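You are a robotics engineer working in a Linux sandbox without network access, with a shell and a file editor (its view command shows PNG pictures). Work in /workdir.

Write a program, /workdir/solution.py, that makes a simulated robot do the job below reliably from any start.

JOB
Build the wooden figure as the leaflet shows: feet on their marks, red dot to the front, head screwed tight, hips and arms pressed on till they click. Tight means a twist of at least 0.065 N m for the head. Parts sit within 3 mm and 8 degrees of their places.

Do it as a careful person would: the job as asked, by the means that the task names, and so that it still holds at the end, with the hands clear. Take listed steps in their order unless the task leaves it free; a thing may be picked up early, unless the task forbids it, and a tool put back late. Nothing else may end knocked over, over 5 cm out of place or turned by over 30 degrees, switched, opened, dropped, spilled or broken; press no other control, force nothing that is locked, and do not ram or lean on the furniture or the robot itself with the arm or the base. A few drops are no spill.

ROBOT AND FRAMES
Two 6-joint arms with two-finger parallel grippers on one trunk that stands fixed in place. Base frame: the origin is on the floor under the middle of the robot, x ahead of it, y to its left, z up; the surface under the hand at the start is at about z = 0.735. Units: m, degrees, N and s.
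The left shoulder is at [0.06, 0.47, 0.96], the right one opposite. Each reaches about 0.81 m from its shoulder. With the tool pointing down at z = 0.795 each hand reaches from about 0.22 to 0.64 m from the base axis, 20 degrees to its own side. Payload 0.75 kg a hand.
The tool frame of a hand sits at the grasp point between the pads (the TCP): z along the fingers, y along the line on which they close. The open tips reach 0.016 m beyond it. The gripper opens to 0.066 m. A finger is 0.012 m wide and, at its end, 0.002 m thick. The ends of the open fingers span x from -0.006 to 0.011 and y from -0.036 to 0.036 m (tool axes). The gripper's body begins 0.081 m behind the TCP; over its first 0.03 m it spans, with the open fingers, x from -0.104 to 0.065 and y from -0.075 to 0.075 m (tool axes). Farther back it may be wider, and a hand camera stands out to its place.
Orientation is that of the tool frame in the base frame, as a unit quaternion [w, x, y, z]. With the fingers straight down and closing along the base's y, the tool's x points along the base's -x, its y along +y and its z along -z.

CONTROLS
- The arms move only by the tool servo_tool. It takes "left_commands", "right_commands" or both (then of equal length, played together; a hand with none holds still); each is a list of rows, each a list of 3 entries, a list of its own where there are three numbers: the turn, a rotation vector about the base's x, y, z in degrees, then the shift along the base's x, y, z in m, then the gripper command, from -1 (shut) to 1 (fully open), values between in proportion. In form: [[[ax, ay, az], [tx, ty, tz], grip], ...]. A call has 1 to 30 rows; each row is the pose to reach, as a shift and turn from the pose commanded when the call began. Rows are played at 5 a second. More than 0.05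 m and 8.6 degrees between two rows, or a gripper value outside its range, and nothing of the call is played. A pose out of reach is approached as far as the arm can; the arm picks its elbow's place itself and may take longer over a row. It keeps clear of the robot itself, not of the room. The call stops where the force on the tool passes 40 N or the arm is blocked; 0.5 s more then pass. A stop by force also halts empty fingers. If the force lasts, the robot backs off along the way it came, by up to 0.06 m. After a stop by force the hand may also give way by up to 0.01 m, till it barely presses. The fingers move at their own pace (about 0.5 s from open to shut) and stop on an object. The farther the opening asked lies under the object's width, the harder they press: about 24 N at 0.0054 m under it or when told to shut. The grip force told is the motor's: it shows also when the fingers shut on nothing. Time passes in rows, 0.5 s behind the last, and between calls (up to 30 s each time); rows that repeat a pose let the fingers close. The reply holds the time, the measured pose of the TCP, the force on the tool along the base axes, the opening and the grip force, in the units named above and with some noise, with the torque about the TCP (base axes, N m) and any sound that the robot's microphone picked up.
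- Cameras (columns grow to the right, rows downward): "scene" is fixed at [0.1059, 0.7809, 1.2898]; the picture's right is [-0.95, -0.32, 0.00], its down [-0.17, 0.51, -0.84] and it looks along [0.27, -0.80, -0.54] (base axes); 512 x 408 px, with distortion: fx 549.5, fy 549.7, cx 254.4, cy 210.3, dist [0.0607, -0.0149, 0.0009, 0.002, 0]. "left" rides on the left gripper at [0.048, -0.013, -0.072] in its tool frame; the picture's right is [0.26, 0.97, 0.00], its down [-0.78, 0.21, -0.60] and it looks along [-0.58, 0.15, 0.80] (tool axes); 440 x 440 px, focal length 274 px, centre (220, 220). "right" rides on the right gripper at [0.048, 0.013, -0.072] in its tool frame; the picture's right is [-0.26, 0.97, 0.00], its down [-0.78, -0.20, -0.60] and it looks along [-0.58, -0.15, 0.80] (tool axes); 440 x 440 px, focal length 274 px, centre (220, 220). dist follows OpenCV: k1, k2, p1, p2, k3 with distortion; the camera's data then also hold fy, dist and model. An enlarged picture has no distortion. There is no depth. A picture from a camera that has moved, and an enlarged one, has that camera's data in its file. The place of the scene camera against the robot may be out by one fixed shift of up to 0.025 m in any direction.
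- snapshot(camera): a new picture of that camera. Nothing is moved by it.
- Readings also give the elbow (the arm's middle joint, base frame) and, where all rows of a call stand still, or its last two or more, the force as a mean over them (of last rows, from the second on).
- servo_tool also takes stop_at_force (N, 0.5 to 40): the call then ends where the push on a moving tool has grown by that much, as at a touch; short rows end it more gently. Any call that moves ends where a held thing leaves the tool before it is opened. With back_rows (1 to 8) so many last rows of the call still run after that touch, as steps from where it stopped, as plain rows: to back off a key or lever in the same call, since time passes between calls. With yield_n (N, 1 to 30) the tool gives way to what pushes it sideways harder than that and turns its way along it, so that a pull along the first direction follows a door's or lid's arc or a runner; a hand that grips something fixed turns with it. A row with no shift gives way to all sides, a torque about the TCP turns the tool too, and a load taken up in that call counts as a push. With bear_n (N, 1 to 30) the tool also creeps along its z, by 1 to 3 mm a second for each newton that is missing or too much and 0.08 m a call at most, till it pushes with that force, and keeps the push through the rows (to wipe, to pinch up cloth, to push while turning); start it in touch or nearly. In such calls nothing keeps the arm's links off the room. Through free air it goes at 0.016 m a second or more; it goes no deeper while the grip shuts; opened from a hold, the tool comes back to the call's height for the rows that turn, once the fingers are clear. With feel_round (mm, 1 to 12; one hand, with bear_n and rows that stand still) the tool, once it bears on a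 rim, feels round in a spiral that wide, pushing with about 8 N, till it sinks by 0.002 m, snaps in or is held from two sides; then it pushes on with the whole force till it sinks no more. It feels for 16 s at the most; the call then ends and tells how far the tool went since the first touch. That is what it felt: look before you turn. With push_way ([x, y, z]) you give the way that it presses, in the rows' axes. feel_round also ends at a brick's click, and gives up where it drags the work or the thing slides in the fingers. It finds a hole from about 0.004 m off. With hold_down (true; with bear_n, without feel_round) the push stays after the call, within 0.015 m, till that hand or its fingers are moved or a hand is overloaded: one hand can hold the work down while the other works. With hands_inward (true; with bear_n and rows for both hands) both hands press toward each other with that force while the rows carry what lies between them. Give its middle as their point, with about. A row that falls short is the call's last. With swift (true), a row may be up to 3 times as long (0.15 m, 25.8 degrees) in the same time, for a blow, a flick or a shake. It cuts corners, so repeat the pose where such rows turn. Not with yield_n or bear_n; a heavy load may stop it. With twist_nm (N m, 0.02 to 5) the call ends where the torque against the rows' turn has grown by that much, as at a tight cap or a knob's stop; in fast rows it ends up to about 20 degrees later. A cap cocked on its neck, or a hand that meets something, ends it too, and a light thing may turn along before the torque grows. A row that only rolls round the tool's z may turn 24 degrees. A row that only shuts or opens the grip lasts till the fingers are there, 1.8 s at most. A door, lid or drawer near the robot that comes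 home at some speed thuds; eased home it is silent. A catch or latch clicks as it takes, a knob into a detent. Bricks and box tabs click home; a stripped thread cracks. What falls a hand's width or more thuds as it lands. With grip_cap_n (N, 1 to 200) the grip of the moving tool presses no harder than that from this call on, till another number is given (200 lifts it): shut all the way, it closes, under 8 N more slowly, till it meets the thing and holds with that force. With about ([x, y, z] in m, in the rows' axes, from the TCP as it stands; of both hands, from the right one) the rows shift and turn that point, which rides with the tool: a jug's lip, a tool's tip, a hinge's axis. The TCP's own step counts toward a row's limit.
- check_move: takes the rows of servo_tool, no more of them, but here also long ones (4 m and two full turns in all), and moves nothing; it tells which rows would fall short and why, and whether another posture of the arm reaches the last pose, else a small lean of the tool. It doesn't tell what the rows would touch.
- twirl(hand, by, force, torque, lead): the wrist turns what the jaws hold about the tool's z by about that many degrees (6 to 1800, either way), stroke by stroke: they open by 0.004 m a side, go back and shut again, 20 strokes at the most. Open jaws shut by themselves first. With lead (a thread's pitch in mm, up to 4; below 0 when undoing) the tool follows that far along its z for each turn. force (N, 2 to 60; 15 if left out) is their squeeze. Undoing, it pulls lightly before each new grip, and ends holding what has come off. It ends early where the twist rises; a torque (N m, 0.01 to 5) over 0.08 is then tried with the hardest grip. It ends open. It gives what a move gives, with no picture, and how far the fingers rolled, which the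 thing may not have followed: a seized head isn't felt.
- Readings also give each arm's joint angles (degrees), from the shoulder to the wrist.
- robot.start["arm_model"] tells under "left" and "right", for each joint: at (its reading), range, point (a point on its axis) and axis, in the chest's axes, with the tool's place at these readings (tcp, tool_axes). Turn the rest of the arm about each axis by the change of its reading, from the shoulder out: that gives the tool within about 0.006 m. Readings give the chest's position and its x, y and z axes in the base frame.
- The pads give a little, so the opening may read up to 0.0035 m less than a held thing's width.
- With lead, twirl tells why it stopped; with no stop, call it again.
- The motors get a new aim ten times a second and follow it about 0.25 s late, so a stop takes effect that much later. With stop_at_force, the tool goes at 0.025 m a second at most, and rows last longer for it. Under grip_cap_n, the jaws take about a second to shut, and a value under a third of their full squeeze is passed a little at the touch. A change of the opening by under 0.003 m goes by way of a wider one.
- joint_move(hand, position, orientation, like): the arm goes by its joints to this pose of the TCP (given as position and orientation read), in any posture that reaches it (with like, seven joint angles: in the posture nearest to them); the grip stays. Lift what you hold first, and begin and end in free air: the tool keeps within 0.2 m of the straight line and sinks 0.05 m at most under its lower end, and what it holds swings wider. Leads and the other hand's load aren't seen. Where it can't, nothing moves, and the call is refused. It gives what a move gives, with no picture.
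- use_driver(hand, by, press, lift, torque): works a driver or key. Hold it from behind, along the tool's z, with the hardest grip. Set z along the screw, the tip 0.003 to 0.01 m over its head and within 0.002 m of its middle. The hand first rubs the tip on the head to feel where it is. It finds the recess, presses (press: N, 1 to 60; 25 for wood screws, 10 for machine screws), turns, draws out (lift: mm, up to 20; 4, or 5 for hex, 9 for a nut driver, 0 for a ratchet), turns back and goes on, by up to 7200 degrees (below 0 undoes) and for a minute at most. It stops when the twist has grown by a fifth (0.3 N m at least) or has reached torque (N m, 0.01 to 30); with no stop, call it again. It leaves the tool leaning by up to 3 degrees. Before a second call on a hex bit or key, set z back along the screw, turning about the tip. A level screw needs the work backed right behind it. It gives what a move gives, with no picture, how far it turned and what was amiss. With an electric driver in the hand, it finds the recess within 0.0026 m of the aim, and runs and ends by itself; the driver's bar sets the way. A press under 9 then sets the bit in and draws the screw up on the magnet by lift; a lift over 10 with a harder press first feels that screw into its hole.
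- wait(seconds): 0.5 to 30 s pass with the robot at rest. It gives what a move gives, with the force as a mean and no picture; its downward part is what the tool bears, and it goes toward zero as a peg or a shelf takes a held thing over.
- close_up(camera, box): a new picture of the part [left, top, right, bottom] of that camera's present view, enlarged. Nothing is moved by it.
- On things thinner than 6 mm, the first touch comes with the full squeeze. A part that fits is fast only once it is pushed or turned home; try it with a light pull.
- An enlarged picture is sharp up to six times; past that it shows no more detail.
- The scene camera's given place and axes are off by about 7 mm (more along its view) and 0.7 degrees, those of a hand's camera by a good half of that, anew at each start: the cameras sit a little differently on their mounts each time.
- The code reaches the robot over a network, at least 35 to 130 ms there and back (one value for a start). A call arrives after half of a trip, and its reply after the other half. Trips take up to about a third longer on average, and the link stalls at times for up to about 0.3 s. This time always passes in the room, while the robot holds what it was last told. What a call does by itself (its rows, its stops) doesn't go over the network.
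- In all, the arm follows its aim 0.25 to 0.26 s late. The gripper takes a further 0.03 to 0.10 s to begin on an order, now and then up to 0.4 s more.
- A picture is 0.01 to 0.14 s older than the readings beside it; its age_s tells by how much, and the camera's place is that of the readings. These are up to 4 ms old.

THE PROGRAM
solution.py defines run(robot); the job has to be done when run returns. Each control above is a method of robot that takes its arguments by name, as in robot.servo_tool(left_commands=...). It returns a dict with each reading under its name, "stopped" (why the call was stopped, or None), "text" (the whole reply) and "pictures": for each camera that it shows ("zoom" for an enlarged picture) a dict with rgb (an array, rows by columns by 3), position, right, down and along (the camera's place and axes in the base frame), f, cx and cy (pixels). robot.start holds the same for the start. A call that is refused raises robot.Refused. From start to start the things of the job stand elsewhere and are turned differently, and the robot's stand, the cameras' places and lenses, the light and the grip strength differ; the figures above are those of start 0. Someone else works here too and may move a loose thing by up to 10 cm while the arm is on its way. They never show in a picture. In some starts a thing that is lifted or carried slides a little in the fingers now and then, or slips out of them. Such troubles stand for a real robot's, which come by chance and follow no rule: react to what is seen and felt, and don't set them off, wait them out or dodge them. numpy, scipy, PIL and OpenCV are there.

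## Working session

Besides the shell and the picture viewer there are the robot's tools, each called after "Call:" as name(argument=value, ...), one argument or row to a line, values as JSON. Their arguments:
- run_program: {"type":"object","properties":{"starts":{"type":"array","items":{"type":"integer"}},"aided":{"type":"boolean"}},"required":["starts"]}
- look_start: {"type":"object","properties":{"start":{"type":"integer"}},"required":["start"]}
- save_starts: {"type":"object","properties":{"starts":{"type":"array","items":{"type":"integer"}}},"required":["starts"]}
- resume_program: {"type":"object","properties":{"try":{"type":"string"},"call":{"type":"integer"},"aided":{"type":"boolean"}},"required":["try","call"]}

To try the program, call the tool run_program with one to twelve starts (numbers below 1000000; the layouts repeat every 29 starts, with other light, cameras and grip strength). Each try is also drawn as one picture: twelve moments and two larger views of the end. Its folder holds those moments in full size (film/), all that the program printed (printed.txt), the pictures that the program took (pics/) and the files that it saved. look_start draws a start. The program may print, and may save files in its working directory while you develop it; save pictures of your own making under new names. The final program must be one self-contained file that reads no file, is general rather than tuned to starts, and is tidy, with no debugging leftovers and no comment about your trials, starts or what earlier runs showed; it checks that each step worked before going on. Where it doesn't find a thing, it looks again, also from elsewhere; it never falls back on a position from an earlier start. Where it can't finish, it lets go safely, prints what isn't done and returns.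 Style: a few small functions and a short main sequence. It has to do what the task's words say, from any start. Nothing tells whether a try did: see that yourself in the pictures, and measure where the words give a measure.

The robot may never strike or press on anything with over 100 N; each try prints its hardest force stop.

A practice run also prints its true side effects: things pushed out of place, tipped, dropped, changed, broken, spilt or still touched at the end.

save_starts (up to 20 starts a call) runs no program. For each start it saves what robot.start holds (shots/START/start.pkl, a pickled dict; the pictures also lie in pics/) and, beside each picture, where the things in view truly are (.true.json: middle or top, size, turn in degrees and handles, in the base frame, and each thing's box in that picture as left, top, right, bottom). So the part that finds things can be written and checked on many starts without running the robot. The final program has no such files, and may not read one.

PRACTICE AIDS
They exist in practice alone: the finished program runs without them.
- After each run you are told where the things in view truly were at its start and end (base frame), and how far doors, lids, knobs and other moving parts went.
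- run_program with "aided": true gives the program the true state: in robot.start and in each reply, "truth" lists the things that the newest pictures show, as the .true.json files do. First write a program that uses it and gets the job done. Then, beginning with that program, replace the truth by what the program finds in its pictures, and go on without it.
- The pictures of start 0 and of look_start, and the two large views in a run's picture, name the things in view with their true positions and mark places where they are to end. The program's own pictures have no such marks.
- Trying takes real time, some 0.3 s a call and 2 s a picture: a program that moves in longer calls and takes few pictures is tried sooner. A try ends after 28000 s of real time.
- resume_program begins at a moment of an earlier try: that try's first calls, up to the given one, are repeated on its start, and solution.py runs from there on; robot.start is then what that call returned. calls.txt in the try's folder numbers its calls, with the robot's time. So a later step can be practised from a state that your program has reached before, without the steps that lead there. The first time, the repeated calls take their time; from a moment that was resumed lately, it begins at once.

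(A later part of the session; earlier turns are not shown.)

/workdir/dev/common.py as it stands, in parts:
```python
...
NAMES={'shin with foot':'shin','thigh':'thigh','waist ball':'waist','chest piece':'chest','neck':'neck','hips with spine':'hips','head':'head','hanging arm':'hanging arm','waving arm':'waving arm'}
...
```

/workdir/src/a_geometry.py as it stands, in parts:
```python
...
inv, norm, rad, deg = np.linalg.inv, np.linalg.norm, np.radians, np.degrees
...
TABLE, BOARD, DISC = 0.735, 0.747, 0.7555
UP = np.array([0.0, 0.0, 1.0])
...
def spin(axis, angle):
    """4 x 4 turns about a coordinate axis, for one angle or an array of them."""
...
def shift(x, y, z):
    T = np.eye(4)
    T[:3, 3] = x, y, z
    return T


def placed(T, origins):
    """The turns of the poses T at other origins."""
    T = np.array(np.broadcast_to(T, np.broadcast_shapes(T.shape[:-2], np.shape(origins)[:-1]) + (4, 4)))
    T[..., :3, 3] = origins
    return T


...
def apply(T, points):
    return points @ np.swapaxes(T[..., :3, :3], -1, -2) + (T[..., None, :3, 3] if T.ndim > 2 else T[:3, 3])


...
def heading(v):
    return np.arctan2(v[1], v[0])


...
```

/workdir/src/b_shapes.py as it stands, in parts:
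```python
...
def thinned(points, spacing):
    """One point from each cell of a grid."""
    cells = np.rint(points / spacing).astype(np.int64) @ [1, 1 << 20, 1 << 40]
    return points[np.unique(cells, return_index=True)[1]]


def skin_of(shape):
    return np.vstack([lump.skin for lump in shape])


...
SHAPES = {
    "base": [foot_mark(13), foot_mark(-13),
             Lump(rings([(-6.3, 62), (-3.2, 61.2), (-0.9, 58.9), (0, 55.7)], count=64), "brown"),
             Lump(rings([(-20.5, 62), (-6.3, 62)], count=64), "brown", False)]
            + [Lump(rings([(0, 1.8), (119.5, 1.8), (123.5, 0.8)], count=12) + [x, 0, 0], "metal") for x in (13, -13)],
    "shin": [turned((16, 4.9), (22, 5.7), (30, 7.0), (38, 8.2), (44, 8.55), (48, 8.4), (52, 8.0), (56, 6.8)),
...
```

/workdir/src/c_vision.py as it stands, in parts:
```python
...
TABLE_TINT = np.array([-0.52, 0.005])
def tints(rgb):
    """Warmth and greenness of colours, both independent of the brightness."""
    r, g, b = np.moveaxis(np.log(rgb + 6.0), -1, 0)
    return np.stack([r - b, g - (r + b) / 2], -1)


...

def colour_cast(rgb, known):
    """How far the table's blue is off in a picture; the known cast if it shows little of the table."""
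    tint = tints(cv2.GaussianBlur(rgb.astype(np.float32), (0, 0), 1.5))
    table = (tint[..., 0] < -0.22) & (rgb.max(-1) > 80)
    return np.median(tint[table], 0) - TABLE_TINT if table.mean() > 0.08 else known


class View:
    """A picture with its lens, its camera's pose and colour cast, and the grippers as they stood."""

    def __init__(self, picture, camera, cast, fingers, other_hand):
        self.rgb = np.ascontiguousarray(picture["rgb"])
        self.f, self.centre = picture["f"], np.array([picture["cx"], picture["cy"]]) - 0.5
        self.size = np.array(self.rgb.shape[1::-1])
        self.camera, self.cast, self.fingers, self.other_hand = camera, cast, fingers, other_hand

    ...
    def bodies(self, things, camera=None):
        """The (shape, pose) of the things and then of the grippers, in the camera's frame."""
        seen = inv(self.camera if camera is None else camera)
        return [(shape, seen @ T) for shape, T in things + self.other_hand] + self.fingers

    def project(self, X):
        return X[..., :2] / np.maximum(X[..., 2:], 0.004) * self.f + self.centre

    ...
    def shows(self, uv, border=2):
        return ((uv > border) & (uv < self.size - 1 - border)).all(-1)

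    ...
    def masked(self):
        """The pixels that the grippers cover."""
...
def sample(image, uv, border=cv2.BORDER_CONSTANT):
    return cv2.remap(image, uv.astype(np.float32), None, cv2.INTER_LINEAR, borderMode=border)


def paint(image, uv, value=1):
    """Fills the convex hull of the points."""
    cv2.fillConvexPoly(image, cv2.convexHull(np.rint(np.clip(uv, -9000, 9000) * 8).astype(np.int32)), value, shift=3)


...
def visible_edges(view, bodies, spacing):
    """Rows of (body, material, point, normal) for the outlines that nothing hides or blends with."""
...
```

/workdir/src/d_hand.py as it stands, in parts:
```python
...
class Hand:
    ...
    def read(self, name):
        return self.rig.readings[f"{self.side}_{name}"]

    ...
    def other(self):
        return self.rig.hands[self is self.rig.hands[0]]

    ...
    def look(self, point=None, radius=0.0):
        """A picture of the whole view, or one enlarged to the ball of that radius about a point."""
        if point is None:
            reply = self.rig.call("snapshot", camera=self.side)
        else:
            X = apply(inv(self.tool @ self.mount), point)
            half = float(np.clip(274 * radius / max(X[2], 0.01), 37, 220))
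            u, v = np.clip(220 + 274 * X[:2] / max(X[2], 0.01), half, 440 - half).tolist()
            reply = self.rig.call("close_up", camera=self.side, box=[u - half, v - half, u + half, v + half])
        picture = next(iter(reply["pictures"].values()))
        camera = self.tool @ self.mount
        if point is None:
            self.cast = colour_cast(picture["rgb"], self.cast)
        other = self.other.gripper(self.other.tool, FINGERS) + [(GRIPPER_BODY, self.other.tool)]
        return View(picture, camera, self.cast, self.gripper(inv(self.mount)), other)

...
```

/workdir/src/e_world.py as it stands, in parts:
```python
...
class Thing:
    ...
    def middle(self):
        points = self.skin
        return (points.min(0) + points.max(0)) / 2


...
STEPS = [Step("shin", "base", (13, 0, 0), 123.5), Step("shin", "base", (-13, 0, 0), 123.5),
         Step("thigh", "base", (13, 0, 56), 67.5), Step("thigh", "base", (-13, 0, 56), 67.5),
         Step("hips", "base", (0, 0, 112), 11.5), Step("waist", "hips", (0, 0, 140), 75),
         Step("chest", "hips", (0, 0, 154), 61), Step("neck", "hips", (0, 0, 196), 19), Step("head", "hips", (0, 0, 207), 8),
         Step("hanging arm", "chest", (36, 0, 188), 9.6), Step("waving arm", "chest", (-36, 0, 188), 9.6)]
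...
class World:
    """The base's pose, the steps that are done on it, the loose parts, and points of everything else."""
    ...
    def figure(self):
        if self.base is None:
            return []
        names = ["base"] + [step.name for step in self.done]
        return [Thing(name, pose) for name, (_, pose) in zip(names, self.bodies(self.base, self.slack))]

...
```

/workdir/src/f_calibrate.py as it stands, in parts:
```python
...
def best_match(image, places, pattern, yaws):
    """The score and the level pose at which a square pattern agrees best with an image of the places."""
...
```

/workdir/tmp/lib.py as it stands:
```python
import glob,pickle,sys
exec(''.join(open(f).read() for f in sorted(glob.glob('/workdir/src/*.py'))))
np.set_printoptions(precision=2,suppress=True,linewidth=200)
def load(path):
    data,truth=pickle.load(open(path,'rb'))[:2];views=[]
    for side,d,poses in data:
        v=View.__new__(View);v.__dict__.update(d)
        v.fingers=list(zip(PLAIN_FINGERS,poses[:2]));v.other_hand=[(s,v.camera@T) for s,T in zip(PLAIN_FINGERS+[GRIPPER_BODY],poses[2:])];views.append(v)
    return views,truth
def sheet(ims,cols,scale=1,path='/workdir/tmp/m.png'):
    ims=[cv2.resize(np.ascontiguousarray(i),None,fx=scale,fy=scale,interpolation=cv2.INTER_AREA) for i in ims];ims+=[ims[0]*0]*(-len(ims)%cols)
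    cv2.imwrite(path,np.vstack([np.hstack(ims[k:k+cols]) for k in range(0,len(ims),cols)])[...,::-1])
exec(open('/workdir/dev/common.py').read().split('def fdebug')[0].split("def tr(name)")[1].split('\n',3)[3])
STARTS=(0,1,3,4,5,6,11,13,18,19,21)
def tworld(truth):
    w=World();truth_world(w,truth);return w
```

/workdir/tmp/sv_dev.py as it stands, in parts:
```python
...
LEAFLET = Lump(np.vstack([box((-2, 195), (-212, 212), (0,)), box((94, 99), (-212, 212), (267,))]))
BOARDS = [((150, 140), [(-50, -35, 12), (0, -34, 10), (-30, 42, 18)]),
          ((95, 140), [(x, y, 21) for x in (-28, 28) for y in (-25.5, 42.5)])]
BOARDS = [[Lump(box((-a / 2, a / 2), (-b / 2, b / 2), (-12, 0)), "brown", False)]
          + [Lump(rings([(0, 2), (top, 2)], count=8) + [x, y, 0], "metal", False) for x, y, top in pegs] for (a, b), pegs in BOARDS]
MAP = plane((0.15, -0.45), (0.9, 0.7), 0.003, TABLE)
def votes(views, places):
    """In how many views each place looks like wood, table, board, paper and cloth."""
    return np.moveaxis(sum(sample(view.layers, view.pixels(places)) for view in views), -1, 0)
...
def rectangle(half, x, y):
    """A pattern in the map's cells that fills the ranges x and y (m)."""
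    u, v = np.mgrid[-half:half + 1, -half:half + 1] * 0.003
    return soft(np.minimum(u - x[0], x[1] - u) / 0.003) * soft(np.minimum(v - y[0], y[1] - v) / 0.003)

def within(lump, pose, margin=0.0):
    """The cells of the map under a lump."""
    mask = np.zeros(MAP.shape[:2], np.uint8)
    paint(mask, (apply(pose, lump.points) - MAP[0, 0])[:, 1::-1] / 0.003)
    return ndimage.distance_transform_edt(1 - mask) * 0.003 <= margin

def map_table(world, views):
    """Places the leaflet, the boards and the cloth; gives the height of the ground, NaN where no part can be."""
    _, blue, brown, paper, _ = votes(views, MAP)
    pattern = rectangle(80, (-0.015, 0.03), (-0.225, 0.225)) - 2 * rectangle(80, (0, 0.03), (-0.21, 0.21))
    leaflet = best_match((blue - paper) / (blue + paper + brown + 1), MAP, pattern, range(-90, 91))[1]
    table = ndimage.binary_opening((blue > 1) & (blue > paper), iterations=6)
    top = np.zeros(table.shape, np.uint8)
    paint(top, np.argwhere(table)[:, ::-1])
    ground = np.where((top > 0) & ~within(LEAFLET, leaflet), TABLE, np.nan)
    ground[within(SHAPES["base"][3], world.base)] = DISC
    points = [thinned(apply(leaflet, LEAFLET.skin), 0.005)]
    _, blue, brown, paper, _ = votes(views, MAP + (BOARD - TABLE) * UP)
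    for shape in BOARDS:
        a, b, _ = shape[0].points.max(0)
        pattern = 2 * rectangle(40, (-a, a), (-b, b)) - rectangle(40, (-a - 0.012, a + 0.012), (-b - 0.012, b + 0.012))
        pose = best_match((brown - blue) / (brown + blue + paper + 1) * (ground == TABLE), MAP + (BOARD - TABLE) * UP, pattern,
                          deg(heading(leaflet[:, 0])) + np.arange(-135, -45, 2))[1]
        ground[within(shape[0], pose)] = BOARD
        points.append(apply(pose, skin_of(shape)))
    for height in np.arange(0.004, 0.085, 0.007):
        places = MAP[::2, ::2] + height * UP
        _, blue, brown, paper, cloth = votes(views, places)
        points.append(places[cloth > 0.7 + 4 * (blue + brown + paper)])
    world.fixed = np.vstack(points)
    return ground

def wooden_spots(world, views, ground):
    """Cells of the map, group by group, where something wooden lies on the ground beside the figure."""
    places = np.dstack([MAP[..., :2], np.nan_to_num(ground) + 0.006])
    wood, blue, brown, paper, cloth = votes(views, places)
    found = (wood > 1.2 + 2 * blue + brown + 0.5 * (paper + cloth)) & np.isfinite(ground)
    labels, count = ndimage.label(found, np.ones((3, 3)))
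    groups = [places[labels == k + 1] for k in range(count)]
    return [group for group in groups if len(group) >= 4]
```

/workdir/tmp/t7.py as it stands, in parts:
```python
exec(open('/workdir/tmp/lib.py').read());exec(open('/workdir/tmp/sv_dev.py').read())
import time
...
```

View /workdir/tmp/m.png

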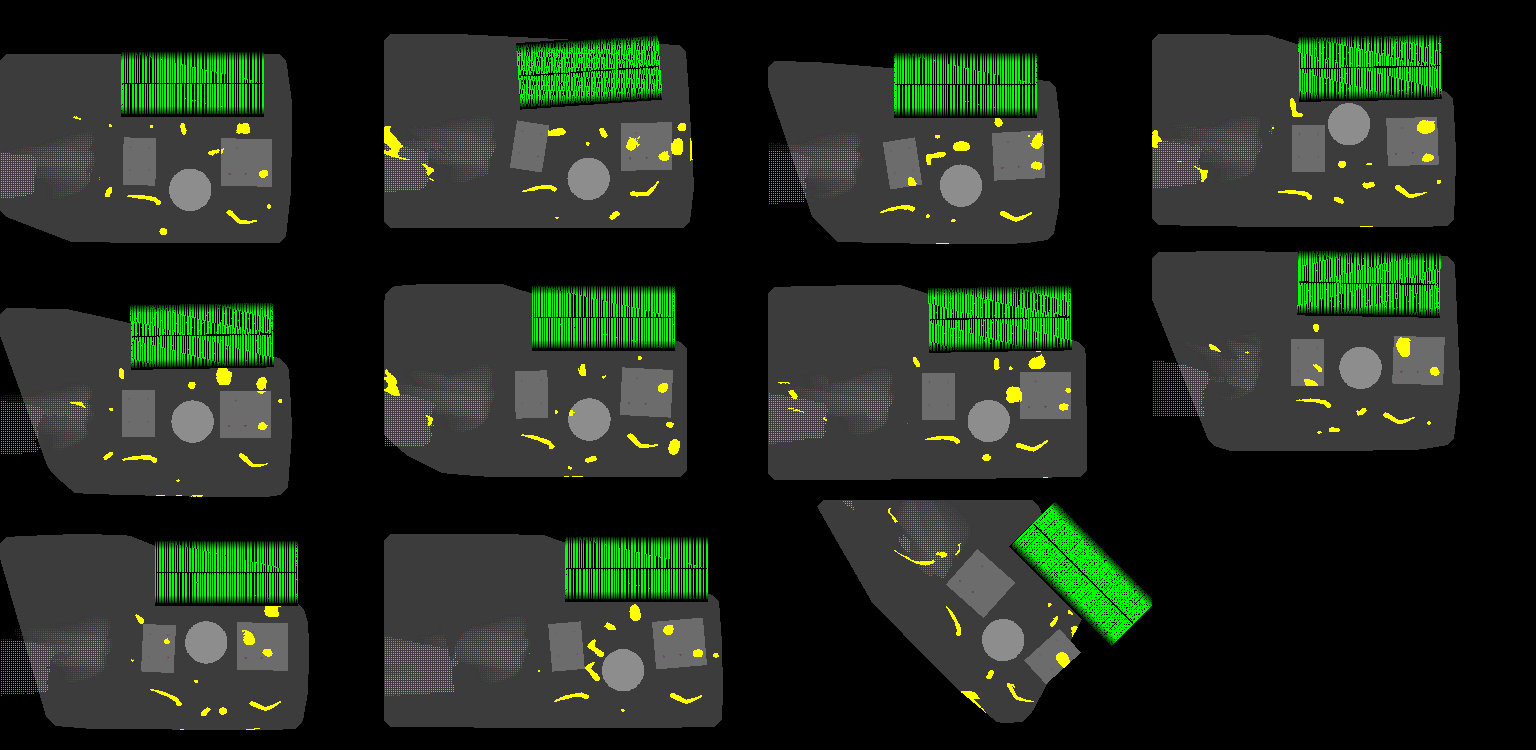

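```bash
cd /workdir; python3 - <<'E'
p='tmp/sv_dev.py';s=open(p).read()
s=s.replace("table = ndimage.binary_opening((blue > 1) & (blue > paper), iterations=6)","table = ndimage.binary_opening(blue + brown > 1 + paper, iterations=6)")
s=s.replace('''    world.fixed = np.vstack(points)
''','''    world.fixed = np.vstack(points)
    wood, blue, _, _, cloth = votes(views, MAP)
    ground[ndimage.binary_closing(cloth > 0.7 + 4 * blue + wood, iterations=5)] = np.nan
''')
a=s.index('def wooden_spots')
s=s[:a]+'''def wooden_spots(world, views, ground):
    """Cells of the map, group by group, where something wooden rests on the ground beside the figure."""
    places, found = np.dstack([MAP[..., :2], np.nan_to_num(ground)]), []
    for height in (0.006, 0.022):
        wood, blue, brown, paper, cloth = votes(views, places + height * UP)
        found.append(wood > 1.7 + 2 * blue + brown + 0.5 * (paper + cloth))
    labels, count = ndimage.label(np.any(found, 0) & np.isfinite(ground), np.ones((3, 3)))
    return [places[labels == k] for k in range(1, count + 1) if (labels == k).sum() >= 6]

COMPASS = np.array([np.cos(rad(np.arange(0, 360, 22.5))), np.sin(rad(np.arange(0, 360, 22.5)))], np.float32)

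@cache
def wooden_points(name):
    """Sparse points on a part's wood, about their mean, and that mean."""
    skin = skin_of([lump for lump in SHAPES[name] if lump.kind == "wood"])
    corners = skin[np.unique((skin @ Rotation.random(150, 0).apply(UP).T).argmax(0))]
    points = np.vstack([thinned(corners, 0.002), thinned(skin, 0.012)])
    return (points - skin.mean(0)).astype(np.float32), skin.mean(0)

def woodenness(views, centre, blur):
    """For each view: where it shows wood (1) or something else (-1), blurred by so many m, and the blur in pixels."""
    found = []
    for view in views:
        pixels = max(blur * view.f / norm(view.camera[:3, 3] - centre), 0.8)
        found.append((view, cv2.GaussianBlur(view.layers @ np.float32([1, -1, -1, -0.7, -0.7]), (0, 0), pixels), pixels))
    return found

def likeness(images, points, poses):
    """How well the outlines of the points at each of the poses part the wood from the rest."""
    score = 0
    for view, image, pixels in images:
        uv = view.project(apply((inv(view.camera) @ poses).astype(np.float32), points)).astype(np.float32)
        rim = np.take_along_axis(uv, (COMPASS.T @ uv.transpose(0, 2, 1)).argmax(2)[..., None], 1)
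        inner, outer = (sample(image, rim + way * pixels * COMPASS.T).mean(1) for way in (-1, 1))
        score += inner - outer + 0.5 * sample(image, uv[:, -30:]).mean(1)
    return score / len(images)

def guesses(views, spot, names):
    """The likeliest poses of each kind of part at a spot, as (likeness, thing)."""
    rng, centre = np.random.default_rng(0), spot.mean(0)
    stages = [(blur, woodenness(views, centre, blur)) for blur in (0.004, 0.003, 0.002, 0.0015, 0.001, 0.001)]
    found = []
    for name in names:
        points, mean = wooden_points(name)
        poses = np.concatenate([spin(2, rng.uniform(0, 7, 900)) @ spin(0, rng.choice([0, 1, 1, 2], 900) * np.pi / 2 + rng.normal(0, 0.3, 900) * (rng.random(900) < .5)) @ spin(2, rng.integers(0, 12, 900) * np.pi / 6)])
        poses = placed(poses, centre + np.outer(-apply(poses, points)[..., 2].min(1), UP))
        for (blur, images), keep in zip(stages, (40, 30, 20, 12, 8, 1)):
            score = likeness(images, points, poses)
            best = poses[np.argsort(-score)[:keep]]
            poses = np.repeat(best, 240 // keep, 0)
            turns = Rotation.from_rotvec(rng.normal(0, 0.5 * blur / points.std(), (len(poses), 3)) * .5).as_matrix()
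            poses[:, :3, :3] = turns @ poses[:, :3, :3]
            poses[:, :3, 3] += rng.normal(0, 0.5 * blur, (len(poses), 3))
            poses = np.concatenate([best, poses])
        found.append((score.max(), Thing(name, best[0] @ shift(*-mean))))
    return sorted(found, key=lambda f: -f[0])

def seeing(views, point):
    uv = [view.pixels(point) for view in views]
    return [view for view, p in zip(views, uv) if view.shows(p, 10) and not view.masked[int(p[1]), int(p[0])]]
E=0
'''
open(p,'w').write(s)
E
cat > tmp/t8.py <<'E'
exec(open('/workdir/tmp/lib.py').read());exec(open('/workdir/tmp/sv_dev.py').read())
import time
names=list(dict.fromkeys(s.name for s in STEPS));print([len(wooden_points(n)[0]) for n in names])
for s in [int(a) for a in sys.argv[1:]]:
    path=f'runs/019_start{s}/survey.pkl';V,truth=load(path);w=World();w.base=pickle.load(open(path,'rb'))[2]
    G=map_table(w,V);S=wooden_spots(w,V,G);t=time.time()
    parts=[t for t in truth if t['name'] in NAMES];C=np.array([t['centre'] for t in parts])[:,:2]
    for p in S:
        d=norm(C-p.mean(0)[:2],axis=1);j=d.argmin();vs=seeing(V,p.mean(0)+.01*UP)
        g=guesses(vs,p,names);T=g[0][1].pose
        print(f"{s} {parts[j]['name'][:5] if d[j]<.04 else '?':5} tilt {parts[j]['tilt']:3} n{len(p):3} v{len(vs):2}",' '.join(f'{b.name[:5]} {a:.2f}' for a,b in g[:3]),f'tilt {deg(np.arccos(T[2,2])):.0f} z {(T[2,3]-TABLE)*1e3:.0f}','' if d[j]>.04 or NAMES[parts[j]['name']]==g[0][1].name else '<<<<<')
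    print('%.1fs'%(time.time()-t))
E
python3 tmp/t8.py 0 6 21
```

```text
[90, 116, 129, 105, 138, 60, 139, 100, 88]
0 waist tilt   0 n 42 v 7 neck 0.60 waist 0.57 hangi 0.30 tilt 20 z 3 <<<<<
0 wavin tilt  89 n123 v 8 wavin 0.70 neck 0.63 thigh 0.60 tilt 86 z 9 
0 neck  tilt   0 n 15 v 6 neck 0.57 wavin 0.18 hangi 0.12 tilt 106 z 7 
0 hangi tilt  90 n125 v 9 hangi 0.67 neck 0.63 wavin 0.41 tilt 87 z 9 
0 shin  tilt   0 n 49 v 7 neck 0.73 shin 0.70 thigh 0.62 tilt 25 z 0 <<<<<
0 head  tilt   0 n 75 v11 head 1.21 waist 0.99 neck 0.84 tilt 3 z 14 
0 chest tilt   0 n144 v 9 chest 0.89 thigh 0.79 head 0.77 tilt 10 z 1 
0 hips  tilt  58 n189 v 9 hips 0.90 head 0.85 thigh 0.82 tilt 69 z 14 
0 shin  tilt   0 n 50 v 9 neck 0.82 shin 0.72 thigh 0.61 tilt 17 z -0 <<<<<
0 thigh tilt   0 n 27 v 8 thigh 0.75 shin 0.64 neck 0.46 tilt 3 z 1 
0 thigh tilt   0 n 14 v 7 thigh 0.71 shin 0.66 neck 0.37 tilt 1 z 0 
10.9s
6 thigh tilt   0 n 23 v 8 thigh 0.66 shin 0.60 neck 0.37 tilt 1 z -0 
6 shin  tilt   0 n 58 v 8 neck 0.92 thigh 0.71 shin 0.68 tilt 28 z 1 <<<<<
6 hips  tilt   0 n142 v 9 head 0.86 waist 0.79 thigh 0.79 tilt 91 z 12 <<<<<
6 hangi tilt  90 n128 v 9 neck 0.78 hangi 0.77 wavin 0.51 tilt 92 z 5 <<<<<
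6 wavin tilt  89 n133 v12 neck 0.78 wavin 0.73 shin 0.59 tilt 110 z 10 <<<<<
6 head  tilt   0 n 61 v 9 waist 1.03 head 0.80 neck 0.74 tilt 67 z 20 <<<<<
6 shin  tilt  87 n 96 v10 shin 0.81 thigh 0.69 neck 0.66 tilt 89 z 29 
6 waist tilt   0 n 84 v11 waist 1.22 neck 0.94 head 0.89 tilt 174 z 27 
6 thigh tilt   0 n 19 v10 thigh 0.73 shin 0.66 neck 0.45 tilt 3 z 0 
6 chest tilt   0 n152 v10 chest 0.80 shin 0.75 thigh 0.72 tilt 8 z -0 
6 neck  tilt   0 n 14 v 9 neck 0.51 wavin 0.24 hangi 0.23 tilt 73 z 4 
13.3s
21 ?     tilt   0 n4266 v 8 wavin 0.15 hangi 0.14 shin 0.12 tilt 74 z 33 
21 ?     tilt   0 n 13 v 6 wavin 0.21 hangi 0.20 neck 0.19 tilt 146 z 16 
21 ?     tilt   0 n 41 v 6 hangi 0.23 wavin 0.22 shin 0.18 tilt 90 z 14 
21 ?     tilt  90 n 89 v 3 hangi 0.49 wavin 0.48 shin 0.46 tilt 85 z 15 
21 wavin tilt  89 n110 v10 thigh 0.62 neck 0.55 wavin 0.54 tilt 92 z 9 <<<<<
21 head  tilt   0 n 63 v 7 waist 1.14 head 1.09 neck 0.87 tilt 84 z 32 <<<<<
21 head  tilt   0 n 27 v 7 hangi 0.65 wavin 0.56 shin 0.51 tilt 70 z 36 <<<<<
21 ?     tilt  90 n 19 v10 wavin 0.17 hangi 0.17 thigh 0.14 tilt 175 z 50 
21 ?     tilt  90 n 15 v10 wavin 0.15 hangi 0.15 neck 0.14 tilt 4 z 8 
21 ?     tilt  90 n 78 v 3 shin 0.57 neck 0.56 wavin 0.56 tilt 178 z 59 
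21 ?     tilt  90 n 10 v10 wavin 0.15 shin 0.13 neck 0.12 tilt 25 z 0 
21 shin  tilt   0 n 47 v 9 neck 0.77 thigh 0.56 waist 0.51 tilt 39 z 1 <<<<<
21 ?     tilt  90 n150 v10 wavin 0.14 hangi 0.14 neck 0.13 tilt 25 z 19 
21 hips  tilt   0 n174 v 9 hips 1.15 chest 0.95 thigh 0.88 tilt 7 z 13 
21 ?     tilt  90 n 45 v 3 neck 0.42 hangi 0.40 shin 0.39 tilt 96 z 6 
21 waist tilt   0 n 30 v 7 neck 0.71 thigh 0.56 head 0.53 tilt 53 z 8 <<<<<
21 ?     tilt  90 n 19 v 5 neck 0.29 hangi 0.25 wavin 0.24 tilt 96 z 3 
21 ?     tilt  90 n  7 v 3 hangi 0.23 wavin 0.20 thigh 0.18 tilt 90 z 22 
21 chest tilt   0 n183 v 6 thigh 0.79 chest 0.79 hips 0.73 tilt 50 z 2 <<<<<
21 chest tilt   0 n  9 v 8 hips 0.47 neck 0.46 chest 0.45 tilt 89 z 28 <<<<<
21 hangi tilt  90 n107 v12 neck 0.66 thigh 0.43 hangi 0.42 tilt 81 z 5 <<<<<
21 shin  tilt   0 n 53 v 8 shin 0.68 neck 0.63 thigh 0.62 tilt 8 z -0 
21 thigh tilt   0 n 15 v10 shin 0.55 thigh 0.53 neck 0.32 tilt 9 z -1 <<<<<
21 ?     tilt   0 n 14 v 9 wavin 0.34 neck 0.29 waist 0.19 tilt 5 z 4 
21 neck  tilt   0 n 11 v 7 neck 0.37 hangi 0.20 wavin 0.16 tilt 42 z -2 
21 ?     tilt   0 n 86 v 7 neck 0.38 hangi 0.32 wavin 0.31 tilt 163 z 10 
21 ?     tilt   0 n 25 v 6 neck 0.32 waist 0.19 hangi 0.17 tilt 25 z 3 
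21 ?     tilt   0 n 13 v 6 neck 0.25 wavin 0.21 hangi 0.18 tilt 139 z 15 
21 ?     tilt   0 n 19 v 4 neck 0.41 wavin 0.34 thigh 0.29 tilt 169 z 15 
26.1s
```

```bash
cd /workdir; python3 - <<'E'
p='tmp/sv_dev.py';s=open(p).read()
a=s.index('def map_table');b=s.index('def wooden_spots')
s=s[:a]+'''def map_table(world, views):
    """Places the leaflet, the boards and the cloth; gives the height of the ground, NaN where no part can be."""
    wood, blue, brown, paper, cloth = votes(views, MAP)
    pattern = rectangle(80, (-0.015, 0.03), (-0.225, 0.225)) - 2 * rectangle(80, (0, 0.03), (-0.21, 0.21))
    leaflet = best_match((blue - paper) / (blue + paper + brown + 1), MAP, pattern, range(-90, 91))[1]
    covered = within(apply(leaflet, LEAFLET.points)) | ndimage.binary_closing(cloth > 0.7 + 4 * blue + wood, iterations=5)
    table = ndimage.binary_opening(blue > 1 + paper, iterations=6)
    ground = np.where(within(apply(world.base, SHAPES["base"][3].points)), DISC, TABLE)
    points = [thinned(apply(leaflet, LEAFLET.skin), 0.005)]
    _, blue, brown, paper, _ = votes(views, MAP + (BOARD - TABLE) * UP)
    for shape in BOARDS:
        a, b, _ = shape[0].points.max(0)
        pattern = 2 * rectangle(40, (-a, a), (-b, b)) - rectangle(40, (-a - 0.03, a + 0.03), (-b - 0.03, b + 0.03))
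        pose = best_match((brown - blue) / (brown + blue + paper + 1) * (ground == TABLE), MAP + (BOARD - TABLE) * UP,
                          pattern, deg(heading(leaflet[:, 0])) + np.arange(-135, -45, 2))[1]
        ground[within(apply(pose, shape[0].points))] = BOARD
        points.append(apply(pose, skin_of(shape)))
    for height in np.arange(0.004, 0.085, 0.007):
        places = MAP[::2, ::2] + height * UP
        _, blue, brown, paper, cloth = votes(views, places)
        points.append(places[cloth > 0.7 + 4 * (blue + brown + paper)])
    world.fixed = np.vstack(points)
    return np.where(within(MAP[table | (ground > TABLE)]) & ~covered, ground, np.nan)

'''+s[b:]
a=s.index('def within');b=s.index('def map_table')
s=s[:a]+'''def within(points):
    """The cells of the map under the convex hull of the points."""
    mask = np.zeros(MAP.shape[:2], np.uint8)
    paint(mask, (points - MAP[0, 0])[:, 1::-1] / 0.003)
    return mask > 0

'''+s[b:]
s+='''
WOODEN = np.float32([1, -1, -1, -0.7, -0.7])
def silhouette(view, thing):
    mask = np.zeros(view.size[::-1], np.uint8)
    for lump in thing.shape:
        if lump.kind == "wood":
            paint(mask, view.pixels(apply(thing.pose, lump.points)))
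    return np.flatnonzero(mask.view(bool) & ~view.masked)

def choose(views, candidates, wanted):
    """Takes the candidate that explains the most wood in the pictures, again and again."""
    images, chosen = [(view.layers @ WOODEN).ravel() for view in views], []
    covers = {thing: [silhouette(view, thing) for view in views] for thing in candidates}
    areas = {thing: np.array([(norm(view.camera[:3, 3] - thing.middle) / view.f) ** 2 for view in views]) for thing in candidates}
    wanted = list(wanted)
    while covers:
        gains = {thing: areas[thing] @ [image[pixels].sum() for image, pixels in zip(images, cover)] for thing, cover in covers.items()}
        thing = max(gains, key=gains.get)
        cover = covers.pop(thing)
        quality = gains[thing] / (areas[thing] @ [len(pixels) for pixels in cover] + 1e-9)
        if quality > 0.3:
            thing.quality = quality;thing.gain=gains[thing]*1e4
            chosen.append(thing)
            wanted.remove(thing.name)
            for image, pixels in zip(images, cover):
                image[pixels] = np.minimum(image[pixels], 0)
            covers = {other: cover for other, cover in covers.items() if other.name in wanted}
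    return chosen
'''
open(p,'w').write(s)
E
cat > tmp/t8.py <<'E'
exec(open('/workdir/tmp/lib.py').read());exec(open('/workdir/tmp/sv_dev.py').read())
import time
names=list(dict.fromkeys(s.name for s in STEPS))
for s in [int(a) for a in sys.argv[1:]]:
    path=f'runs/019_start{s}/survey.pkl';V,truth=load(path);w=World();w.base=pickle.load(open(path,'rb'))[2]
    G=map_table(w,V);S=wooden_spots(w,V,G);t=time.time()
    parts=[t for t in truth if t['name'] in NAMES];C=np.array([t['centre'] for t in parts])[:,:2]
    cand=[g for p in S for a,g in guesses(seeing(V,p.mean(0)+.01*UP),p,names) if a>.3]
    t1=time.time();ch=choose(V,cand,[s.name for s in STEPS]);o=[]
    for g in ch:
        d=norm(C-g.middle[:2],axis=1);j=d.argmin();ok=d[j]<.04 and NAMES[parts[j]['name']]==g.name;tl=deg(np.arccos(g.pose[2,2]))
        o.append(f"{g.name[:3]}{'' if ok else '!!!'+parts[j]['name'][:3]+str(round(d[j]*1e3))} {g.quality:.2f} {tl:.0f}"+(f"/{parts[j]['tilt']}" if parts[j]['tilt'] else ''))
    print(s,len(S),len(ch),'%.0f+%.0fs'%(t1-t,time.time()-t1),', '.join(o))
E
(python3 tmp/t8.py 0 1 3 4 5 21 > tmp/o1 &  python3 tmp/t8.py 6 11 13 18 19 > tmp/o2; wait; cat tmp/o1 tmp/o2)
```

```text
0 11 9 11+0s hip 0.64 69/58, che 0.51 10, hea 0.85 3, wav 0.48 86/89, han 0.43 87/90, shi 0.37 2, thi 0.37 3, wai 0.34 18, nec!!!shi3 0.41 25
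1 15 11 15+0s che 0.77 3, hip 0.79 3, wav 0.48 94/89, thi 0.56 90/84, hea 0.75 174, han 0.42 79/90, shi 0.41 3, shi 0.32 3, wai 0.53 13, thi 0.34 3, nec!!!han472 0.88 26/90
3 12 10 14+0s che 0.80 1, hea 0.89 2, hip 0.57 7, shi 0.55 3, wav 0.54 87/89, shi 0.46 88/88, han 0.50 75/90, thi 0.39 3, thi 0.31 1, wai 0.40 10/180
4 12 10 14+0s hip 0.84 4, che 0.47 2, wav 0.49 94/89, han 0.48 86/90, hea 0.82 4, shi 0.33 98/88, thi 0.34 1, thi 0.37 2, nec!!!wai5 0.82 120, wai!!!thi356 0.39 159
5 11 8 12+0s che 0.62 87/81, hip 0.65 14/17, wav 0.47 90/89, hea 0.71 4, han 0.43 79/90, thi 0.40 2, thi 0.35 7, nec!!!wai4 0.64 126
21 16 5 14+0s che!!!hip5 0.68 177, hip!!!che38 0.57 109, hea 0.70 7, han!!!shi72 0.46 175, nec!!!wav37 0.69 112/89
6 11 10 12+0s che!!!hip3 0.57 168, wav 0.59 90/89, hip!!!che33 0.57 62, han 0.51 86/90, wai 0.86 174, shi 0.48 89/87, hea 0.58 15, shi 0.39 1, thi 0.41 1, thi 0.32 3
11 11 9 12+0s che 0.67 81/81, hip 0.69 13, wav 0.53 92/89, han 0.50 86/90, hea 0.70 3, shi 0.44 4, thi 0.34 3, thi 0.31 2, nec!!!wai3 0.88 77
13 12 9 14+0s hip 0.83 5, shi 0.59 1, thi 0.57 2, che 0.35 5, hea 0.82 171, wav 0.39 93/89, thi 0.31 2, nec!!!shi5 0.50 134, shi!!!wai311 0.50 80
18 12 9 13+0s che 0.74 3, hip 0.73 44/47, hea 0.79 173, wav 0.48 92/89, shi 0.39 5, thi 0.44 2, han 0.39 88/90, wai 0.38 18, nec!!!shi9 0.52 105
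19 11 11 13+0s che 0.51 4, hip 0.62 8, hea 0.86 7, wav 0.55 93/89, han 0.47 79/90, wai 0.89 8, shi 0.50 85/88, shi 0.47 92/88, thi 0.32 0, thi 0.37 2, nec 0.34 9
```

```bash
cd /workdir; cat > tmp/t9.py <<'E'
exec(open('/workdir/tmp/lib.py').read());exec(open('/workdir/tmp/sv_dev.py').read())
names=list(dict.fromkeys(s.name for s in STEPS));rows=[]
for s,n in ((0,'thigh'),(0,'waist ball'),(13,'chest piece'),(21,'shin with foot'),(6,'hips with spine')):
    path=f'runs/019_start{s}/survey.pkl';V,truth=load(path);w=World();w.base=pickle.load(open(path,'rb'))[2]
    G=map_table(w,V);S=wooden_spots(w,V,G);c=[t for t in truth if t['name']==n][0]['centre']
    p=min(S,key=lambda p:norm(p.mean(0)[:2]-c[:2]));vs=seeing(V,p.mean(0)+.01*UP);g=guesses(vs,p,[NAMES[n]])[0][1];a=[];b=[]
    for v in (vs*2)[:9]:
        c=v.pixels(g.middle);M=np.array([[-3,0,c[0]*3+80],[0,-3,c[1]*3+65]]);im=cv2.warpAffine(v.rgb,M,(160,130))
        m=cv2.warpAffine(np.clip(v.layers@np.float32([[255,255,0],[0,0,255],[140,50,0],[150,150,150],[0,150,0]]),0,255).astype(np.uint8),M,(160,130))
        for r in visible_edges(v,v.bodies([(g.shape,g.pose)]),2):
            if r[0]==0: u=M@np.r_[v.pixels(apply(g.pose,r[2:5])),1];cv2.circle(m,tuple(u.astype(int)),1,(255,0,0),-1)
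        a.append(im);b.append(m)
    rows+=a+b
sheet(rows,9)
E
python3 tmp/t9.py
```

```text
(no output)
```

View /workdir/tmp/m.png

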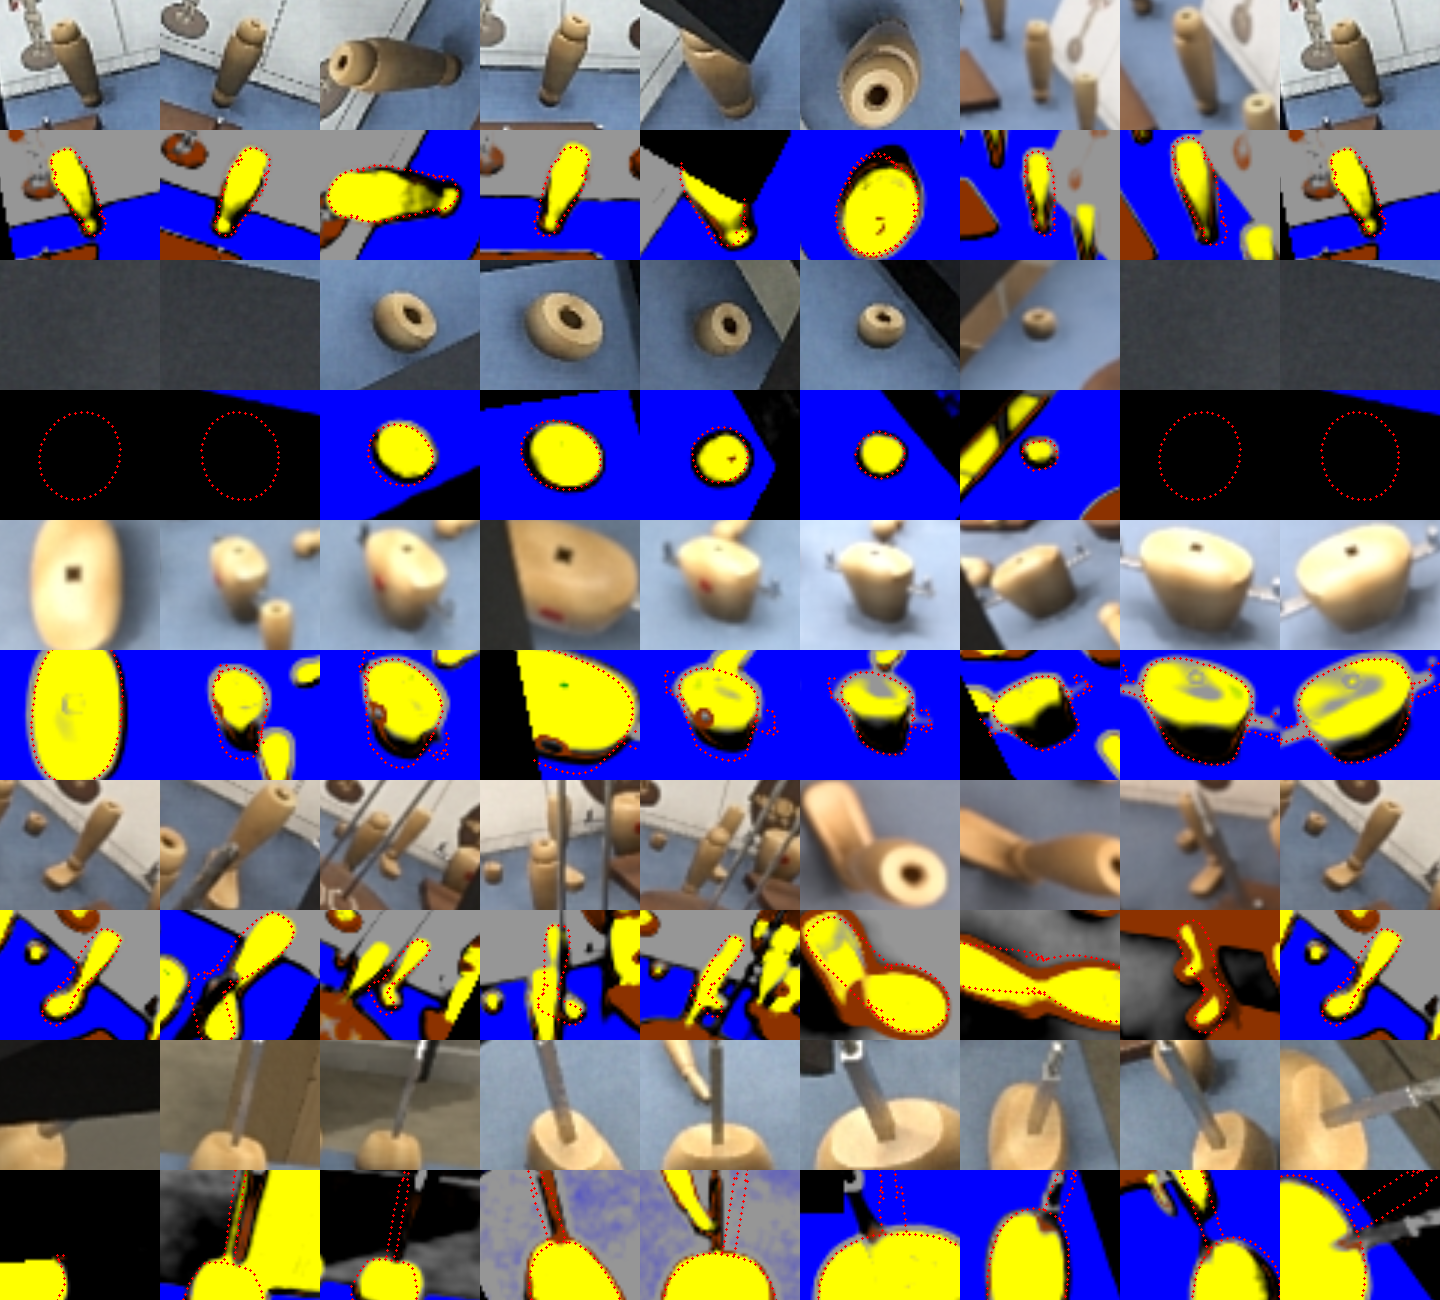

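```bash
cd /workdir; python3 - <<'E'
p='src/c_vision.py';s=open(p).read()
a=s.index('def colour_cast');b=s.index('class View')
s=s[:a]+'''def colour_cast(rgb):
    """How far the table's blue, the bluest thing in a wide picture, is off in it."""
    tint = tints(cv2.GaussianBlur(rgb.astype(np.float32), (0, 0), 1.5))[rgb.max(-1) > 0.5 * np.percentile(rgb, 90)]
    return np.median(tint[tint[:, 0] < np.percentile(tint[:, 0], 6) + 0.12], 0) - TABLE_TINT


'''+s[b:]
open(p,'w').write(s)
p='src/d_hand.py';s=open(p).read()
s=s.replace('colour_cast(picture["rgb"], self.cast)','colour_cast(picture["rgb"])')
open(p,'w').write(s)
p='tmp/lib.py';s=open(p).read()
s=s.replace("v.__dict__.update(d)\n","v.__dict__.update(d)\n        if v.f<280: v.cast=colour_cast(v.rgb)\n")
open(p,'w').write(s)
E
cat > tmp/t3.py <<'E'
exec(open('/workdir/tmp/lib.py').read())
for s in STARTS:
    V,truth=load(f'runs/019_start{s}/survey.pkl');print(s,(np.array([v.cast[0] for v in V])*100).astype(int))
o=[]
for s in range(29):
    d=pickle.load(open(f'shots/{s}/start.pkl','rb'));o.append([int(100*colour_cast(d['pictures'][c]['rgb'])[0]) for c in('left','right')])
print(o)
E
python3 tmp/t3.py
```

```text
0 [11 11 12 12 12 12 11 20 20 20 21 19 21 18]
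1 [18 18 18 19 18 19 17 14 13 14 11 12 14 15]
3 [19 18 17 18 18 18 18 17 24 23 21 23 21 23]
4 [26 26 26 26 26 26 26 26 24 23 25 21 25 22]
5 [23 23 24 24 24 24 24 23 26 26 23 26 24 25]
6 [26 26 26 26 27 27 26 31 30 30 31 29 31 28]
11 [ 7  7  8  8  8  9  8  9  8  9  8  8  8 10]
13 [27 26 27 27 27 27 28 32 31 29 31 31 28 30]
18 [ 8  8  8  8  7  8  7 13 13 11 13 13 12 13]
19 [25 24 24 25 25 25 26 18 20 19 19 20 18 20]
21 [28 29 29 30 30 29 30 31 39 38 37 38 38 36]
[[12, 21], [19, 15], [0, 17], [18, 25], [24, 23], [24, 28], [27, 31], [10, 18], [-1, 15], [19, 21], [22, 26], [9, 9], [15, 14], [26, 30], [27, 22], [15, 21], [17, 18], [18, 15], [8, 14], [25, 20], [17, 22], [30, 38], [26, 25], [19, 15], [22, 17], [22, 17], [16, 18], [27, 23], [14, 17]]
```

```bash
cd /workdir; python3 - <<'E'
p='tmp/sv_dev.py';s=open(p).read()
s=s.replace("cv2.GaussianBlur(view.layers @ np.float32([1, -1, -1, -0.7, -0.7]), (0, 0), pixels)","cv2.GaussianBlur(view.woodenness, (0, 0), pixels)")
s=s.replace("(view.layers @ WOODEN).ravel()","view.woodenness.flatten()")
s+='''
def _w(self):
    near = cv2.dilate(self.layers[..., 0], np.ones((int(0.07 * self.f) | 1,) * 2, np.uint8)) * ~self.masked
    return self.layers @ np.float32([1, -1, -1, -0.7, -0.7]) + 0.7 * near * np.maximum(1 - self.layers.sum(2), 0)
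View.woodenness=cached_property(_w);View.woodenness.__set_name__(View,'woodenness')
'''
open(p,'w').write(s)
E
(python3 tmp/t8.py 0 1 3 4 5 21 > tmp/o1 &  python3 tmp/t8.py 6 11 13 18 19 > tmp/o2; wait; cat tmp/o1 tmp/o2)
```

```text
0 11 11 10+0s che 0.67 9, hip 0.77 26/58, hea 0.88 4, han 0.58 89/90, wav 0.59 87/89, shi 0.46 2, shi 0.52 2, thi 0.52 1, thi 0.44 2, wai 0.45 176, nec 0.41 33
1 15 11 13+0s che!!!hip2 0.81 167, hip!!!che33 0.77 92, wav 0.66 89/89, han 0.61 87/90, thi 0.68 90/84, shi 0.61 4, shi 0.49 1, hea 0.76 177, thi 0.50 1, wai 0.64 8, nec!!!han476 0.90 155/90
3 12 11 13+0s che 0.84 2, hip 0.73 10, hea 0.91 5, wav 0.70 87/89, han 0.67 88/90, shi 0.65 3, shi 0.60 84/88, thi 0.62 2, thi 0.50 2, wai 0.61 170/180, nec 0.42 62
4 12 11 12+0s che!!!hip6 0.68 170, hip!!!che38 0.65 102, wav 0.57 88/89, han 0.52 88/90, hea 0.82 4, shi 0.45 93/88, thi 0.44 1, thi 0.50 1, shi 0.35 1, wai 0.41 7, nec!!!thi357 0.53 166
5 11 11 10+0s che 0.69 91/81, hip 0.76 16/17, wav 0.57 91/89, han 0.51 82/90, hea 0.72 3, thi 0.54 1, thi 0.57 3, shi 0.31 1, wai 0.39 13, shi 0.32 8, nec 0.37 13
21 12 10 11+0s che!!!hip4 0.80 172, wav 0.65 89/89, hip!!!che41 0.73 88, han 0.45 80/90, thi 0.57 2, thi 0.46 1, hea 0.85 5, shi 0.55 1, shi 0.45 2, wai 0.58 169
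6 13 11 13+0s che!!!hip4 0.69 169, wav 0.67 86/89, hip!!!che29 0.59 121, han 0.53 91/90, shi 0.56 85/87, wai 0.85 18, thi 0.51 3, shi 0.50 1, hea 0.69 175, thi 0.54 1, nec!!!han465 0.60 175/90
11 11 11 11+0s che 0.72 91/81, hip 0.74 20, wav 0.67 90/89, han 0.56 75/90, hea 0.77 2, shi 0.58 4, thi 0.54 1, thi 0.49 1, shi 0.37 2, wai 0.53 13, nec 0.55 7
13 12 10 12+0s hip 0.83 6, che 0.47 8, shi 0.58 1, thi 0.56 1, hea 0.82 171, han 0.32 87/90, wav 0.39 89/89, thi 0.40 2, nec!!!shi6 0.52 90, shi!!!shi324 0.35 98
18 12 10 12+0s che 0.77 1, hip 0.81 42/47, wav 0.61 90/89, shi 0.55 2, han 0.51 87/90, hea 0.79 173, thi 0.47 1, wai 0.51 8, thi 0.42 2, nec!!!shi8 0.66 31
19 11 11 11+0s che 0.66 3, hip 0.71 7, wav 0.66 94/89, hea 0.86 8, han 0.54 79/90, wai 0.89 10, shi 0.57 78/88, shi 0.55 95/88, thi 0.51 1, thi 0.52 3, nec 0.44 15
```

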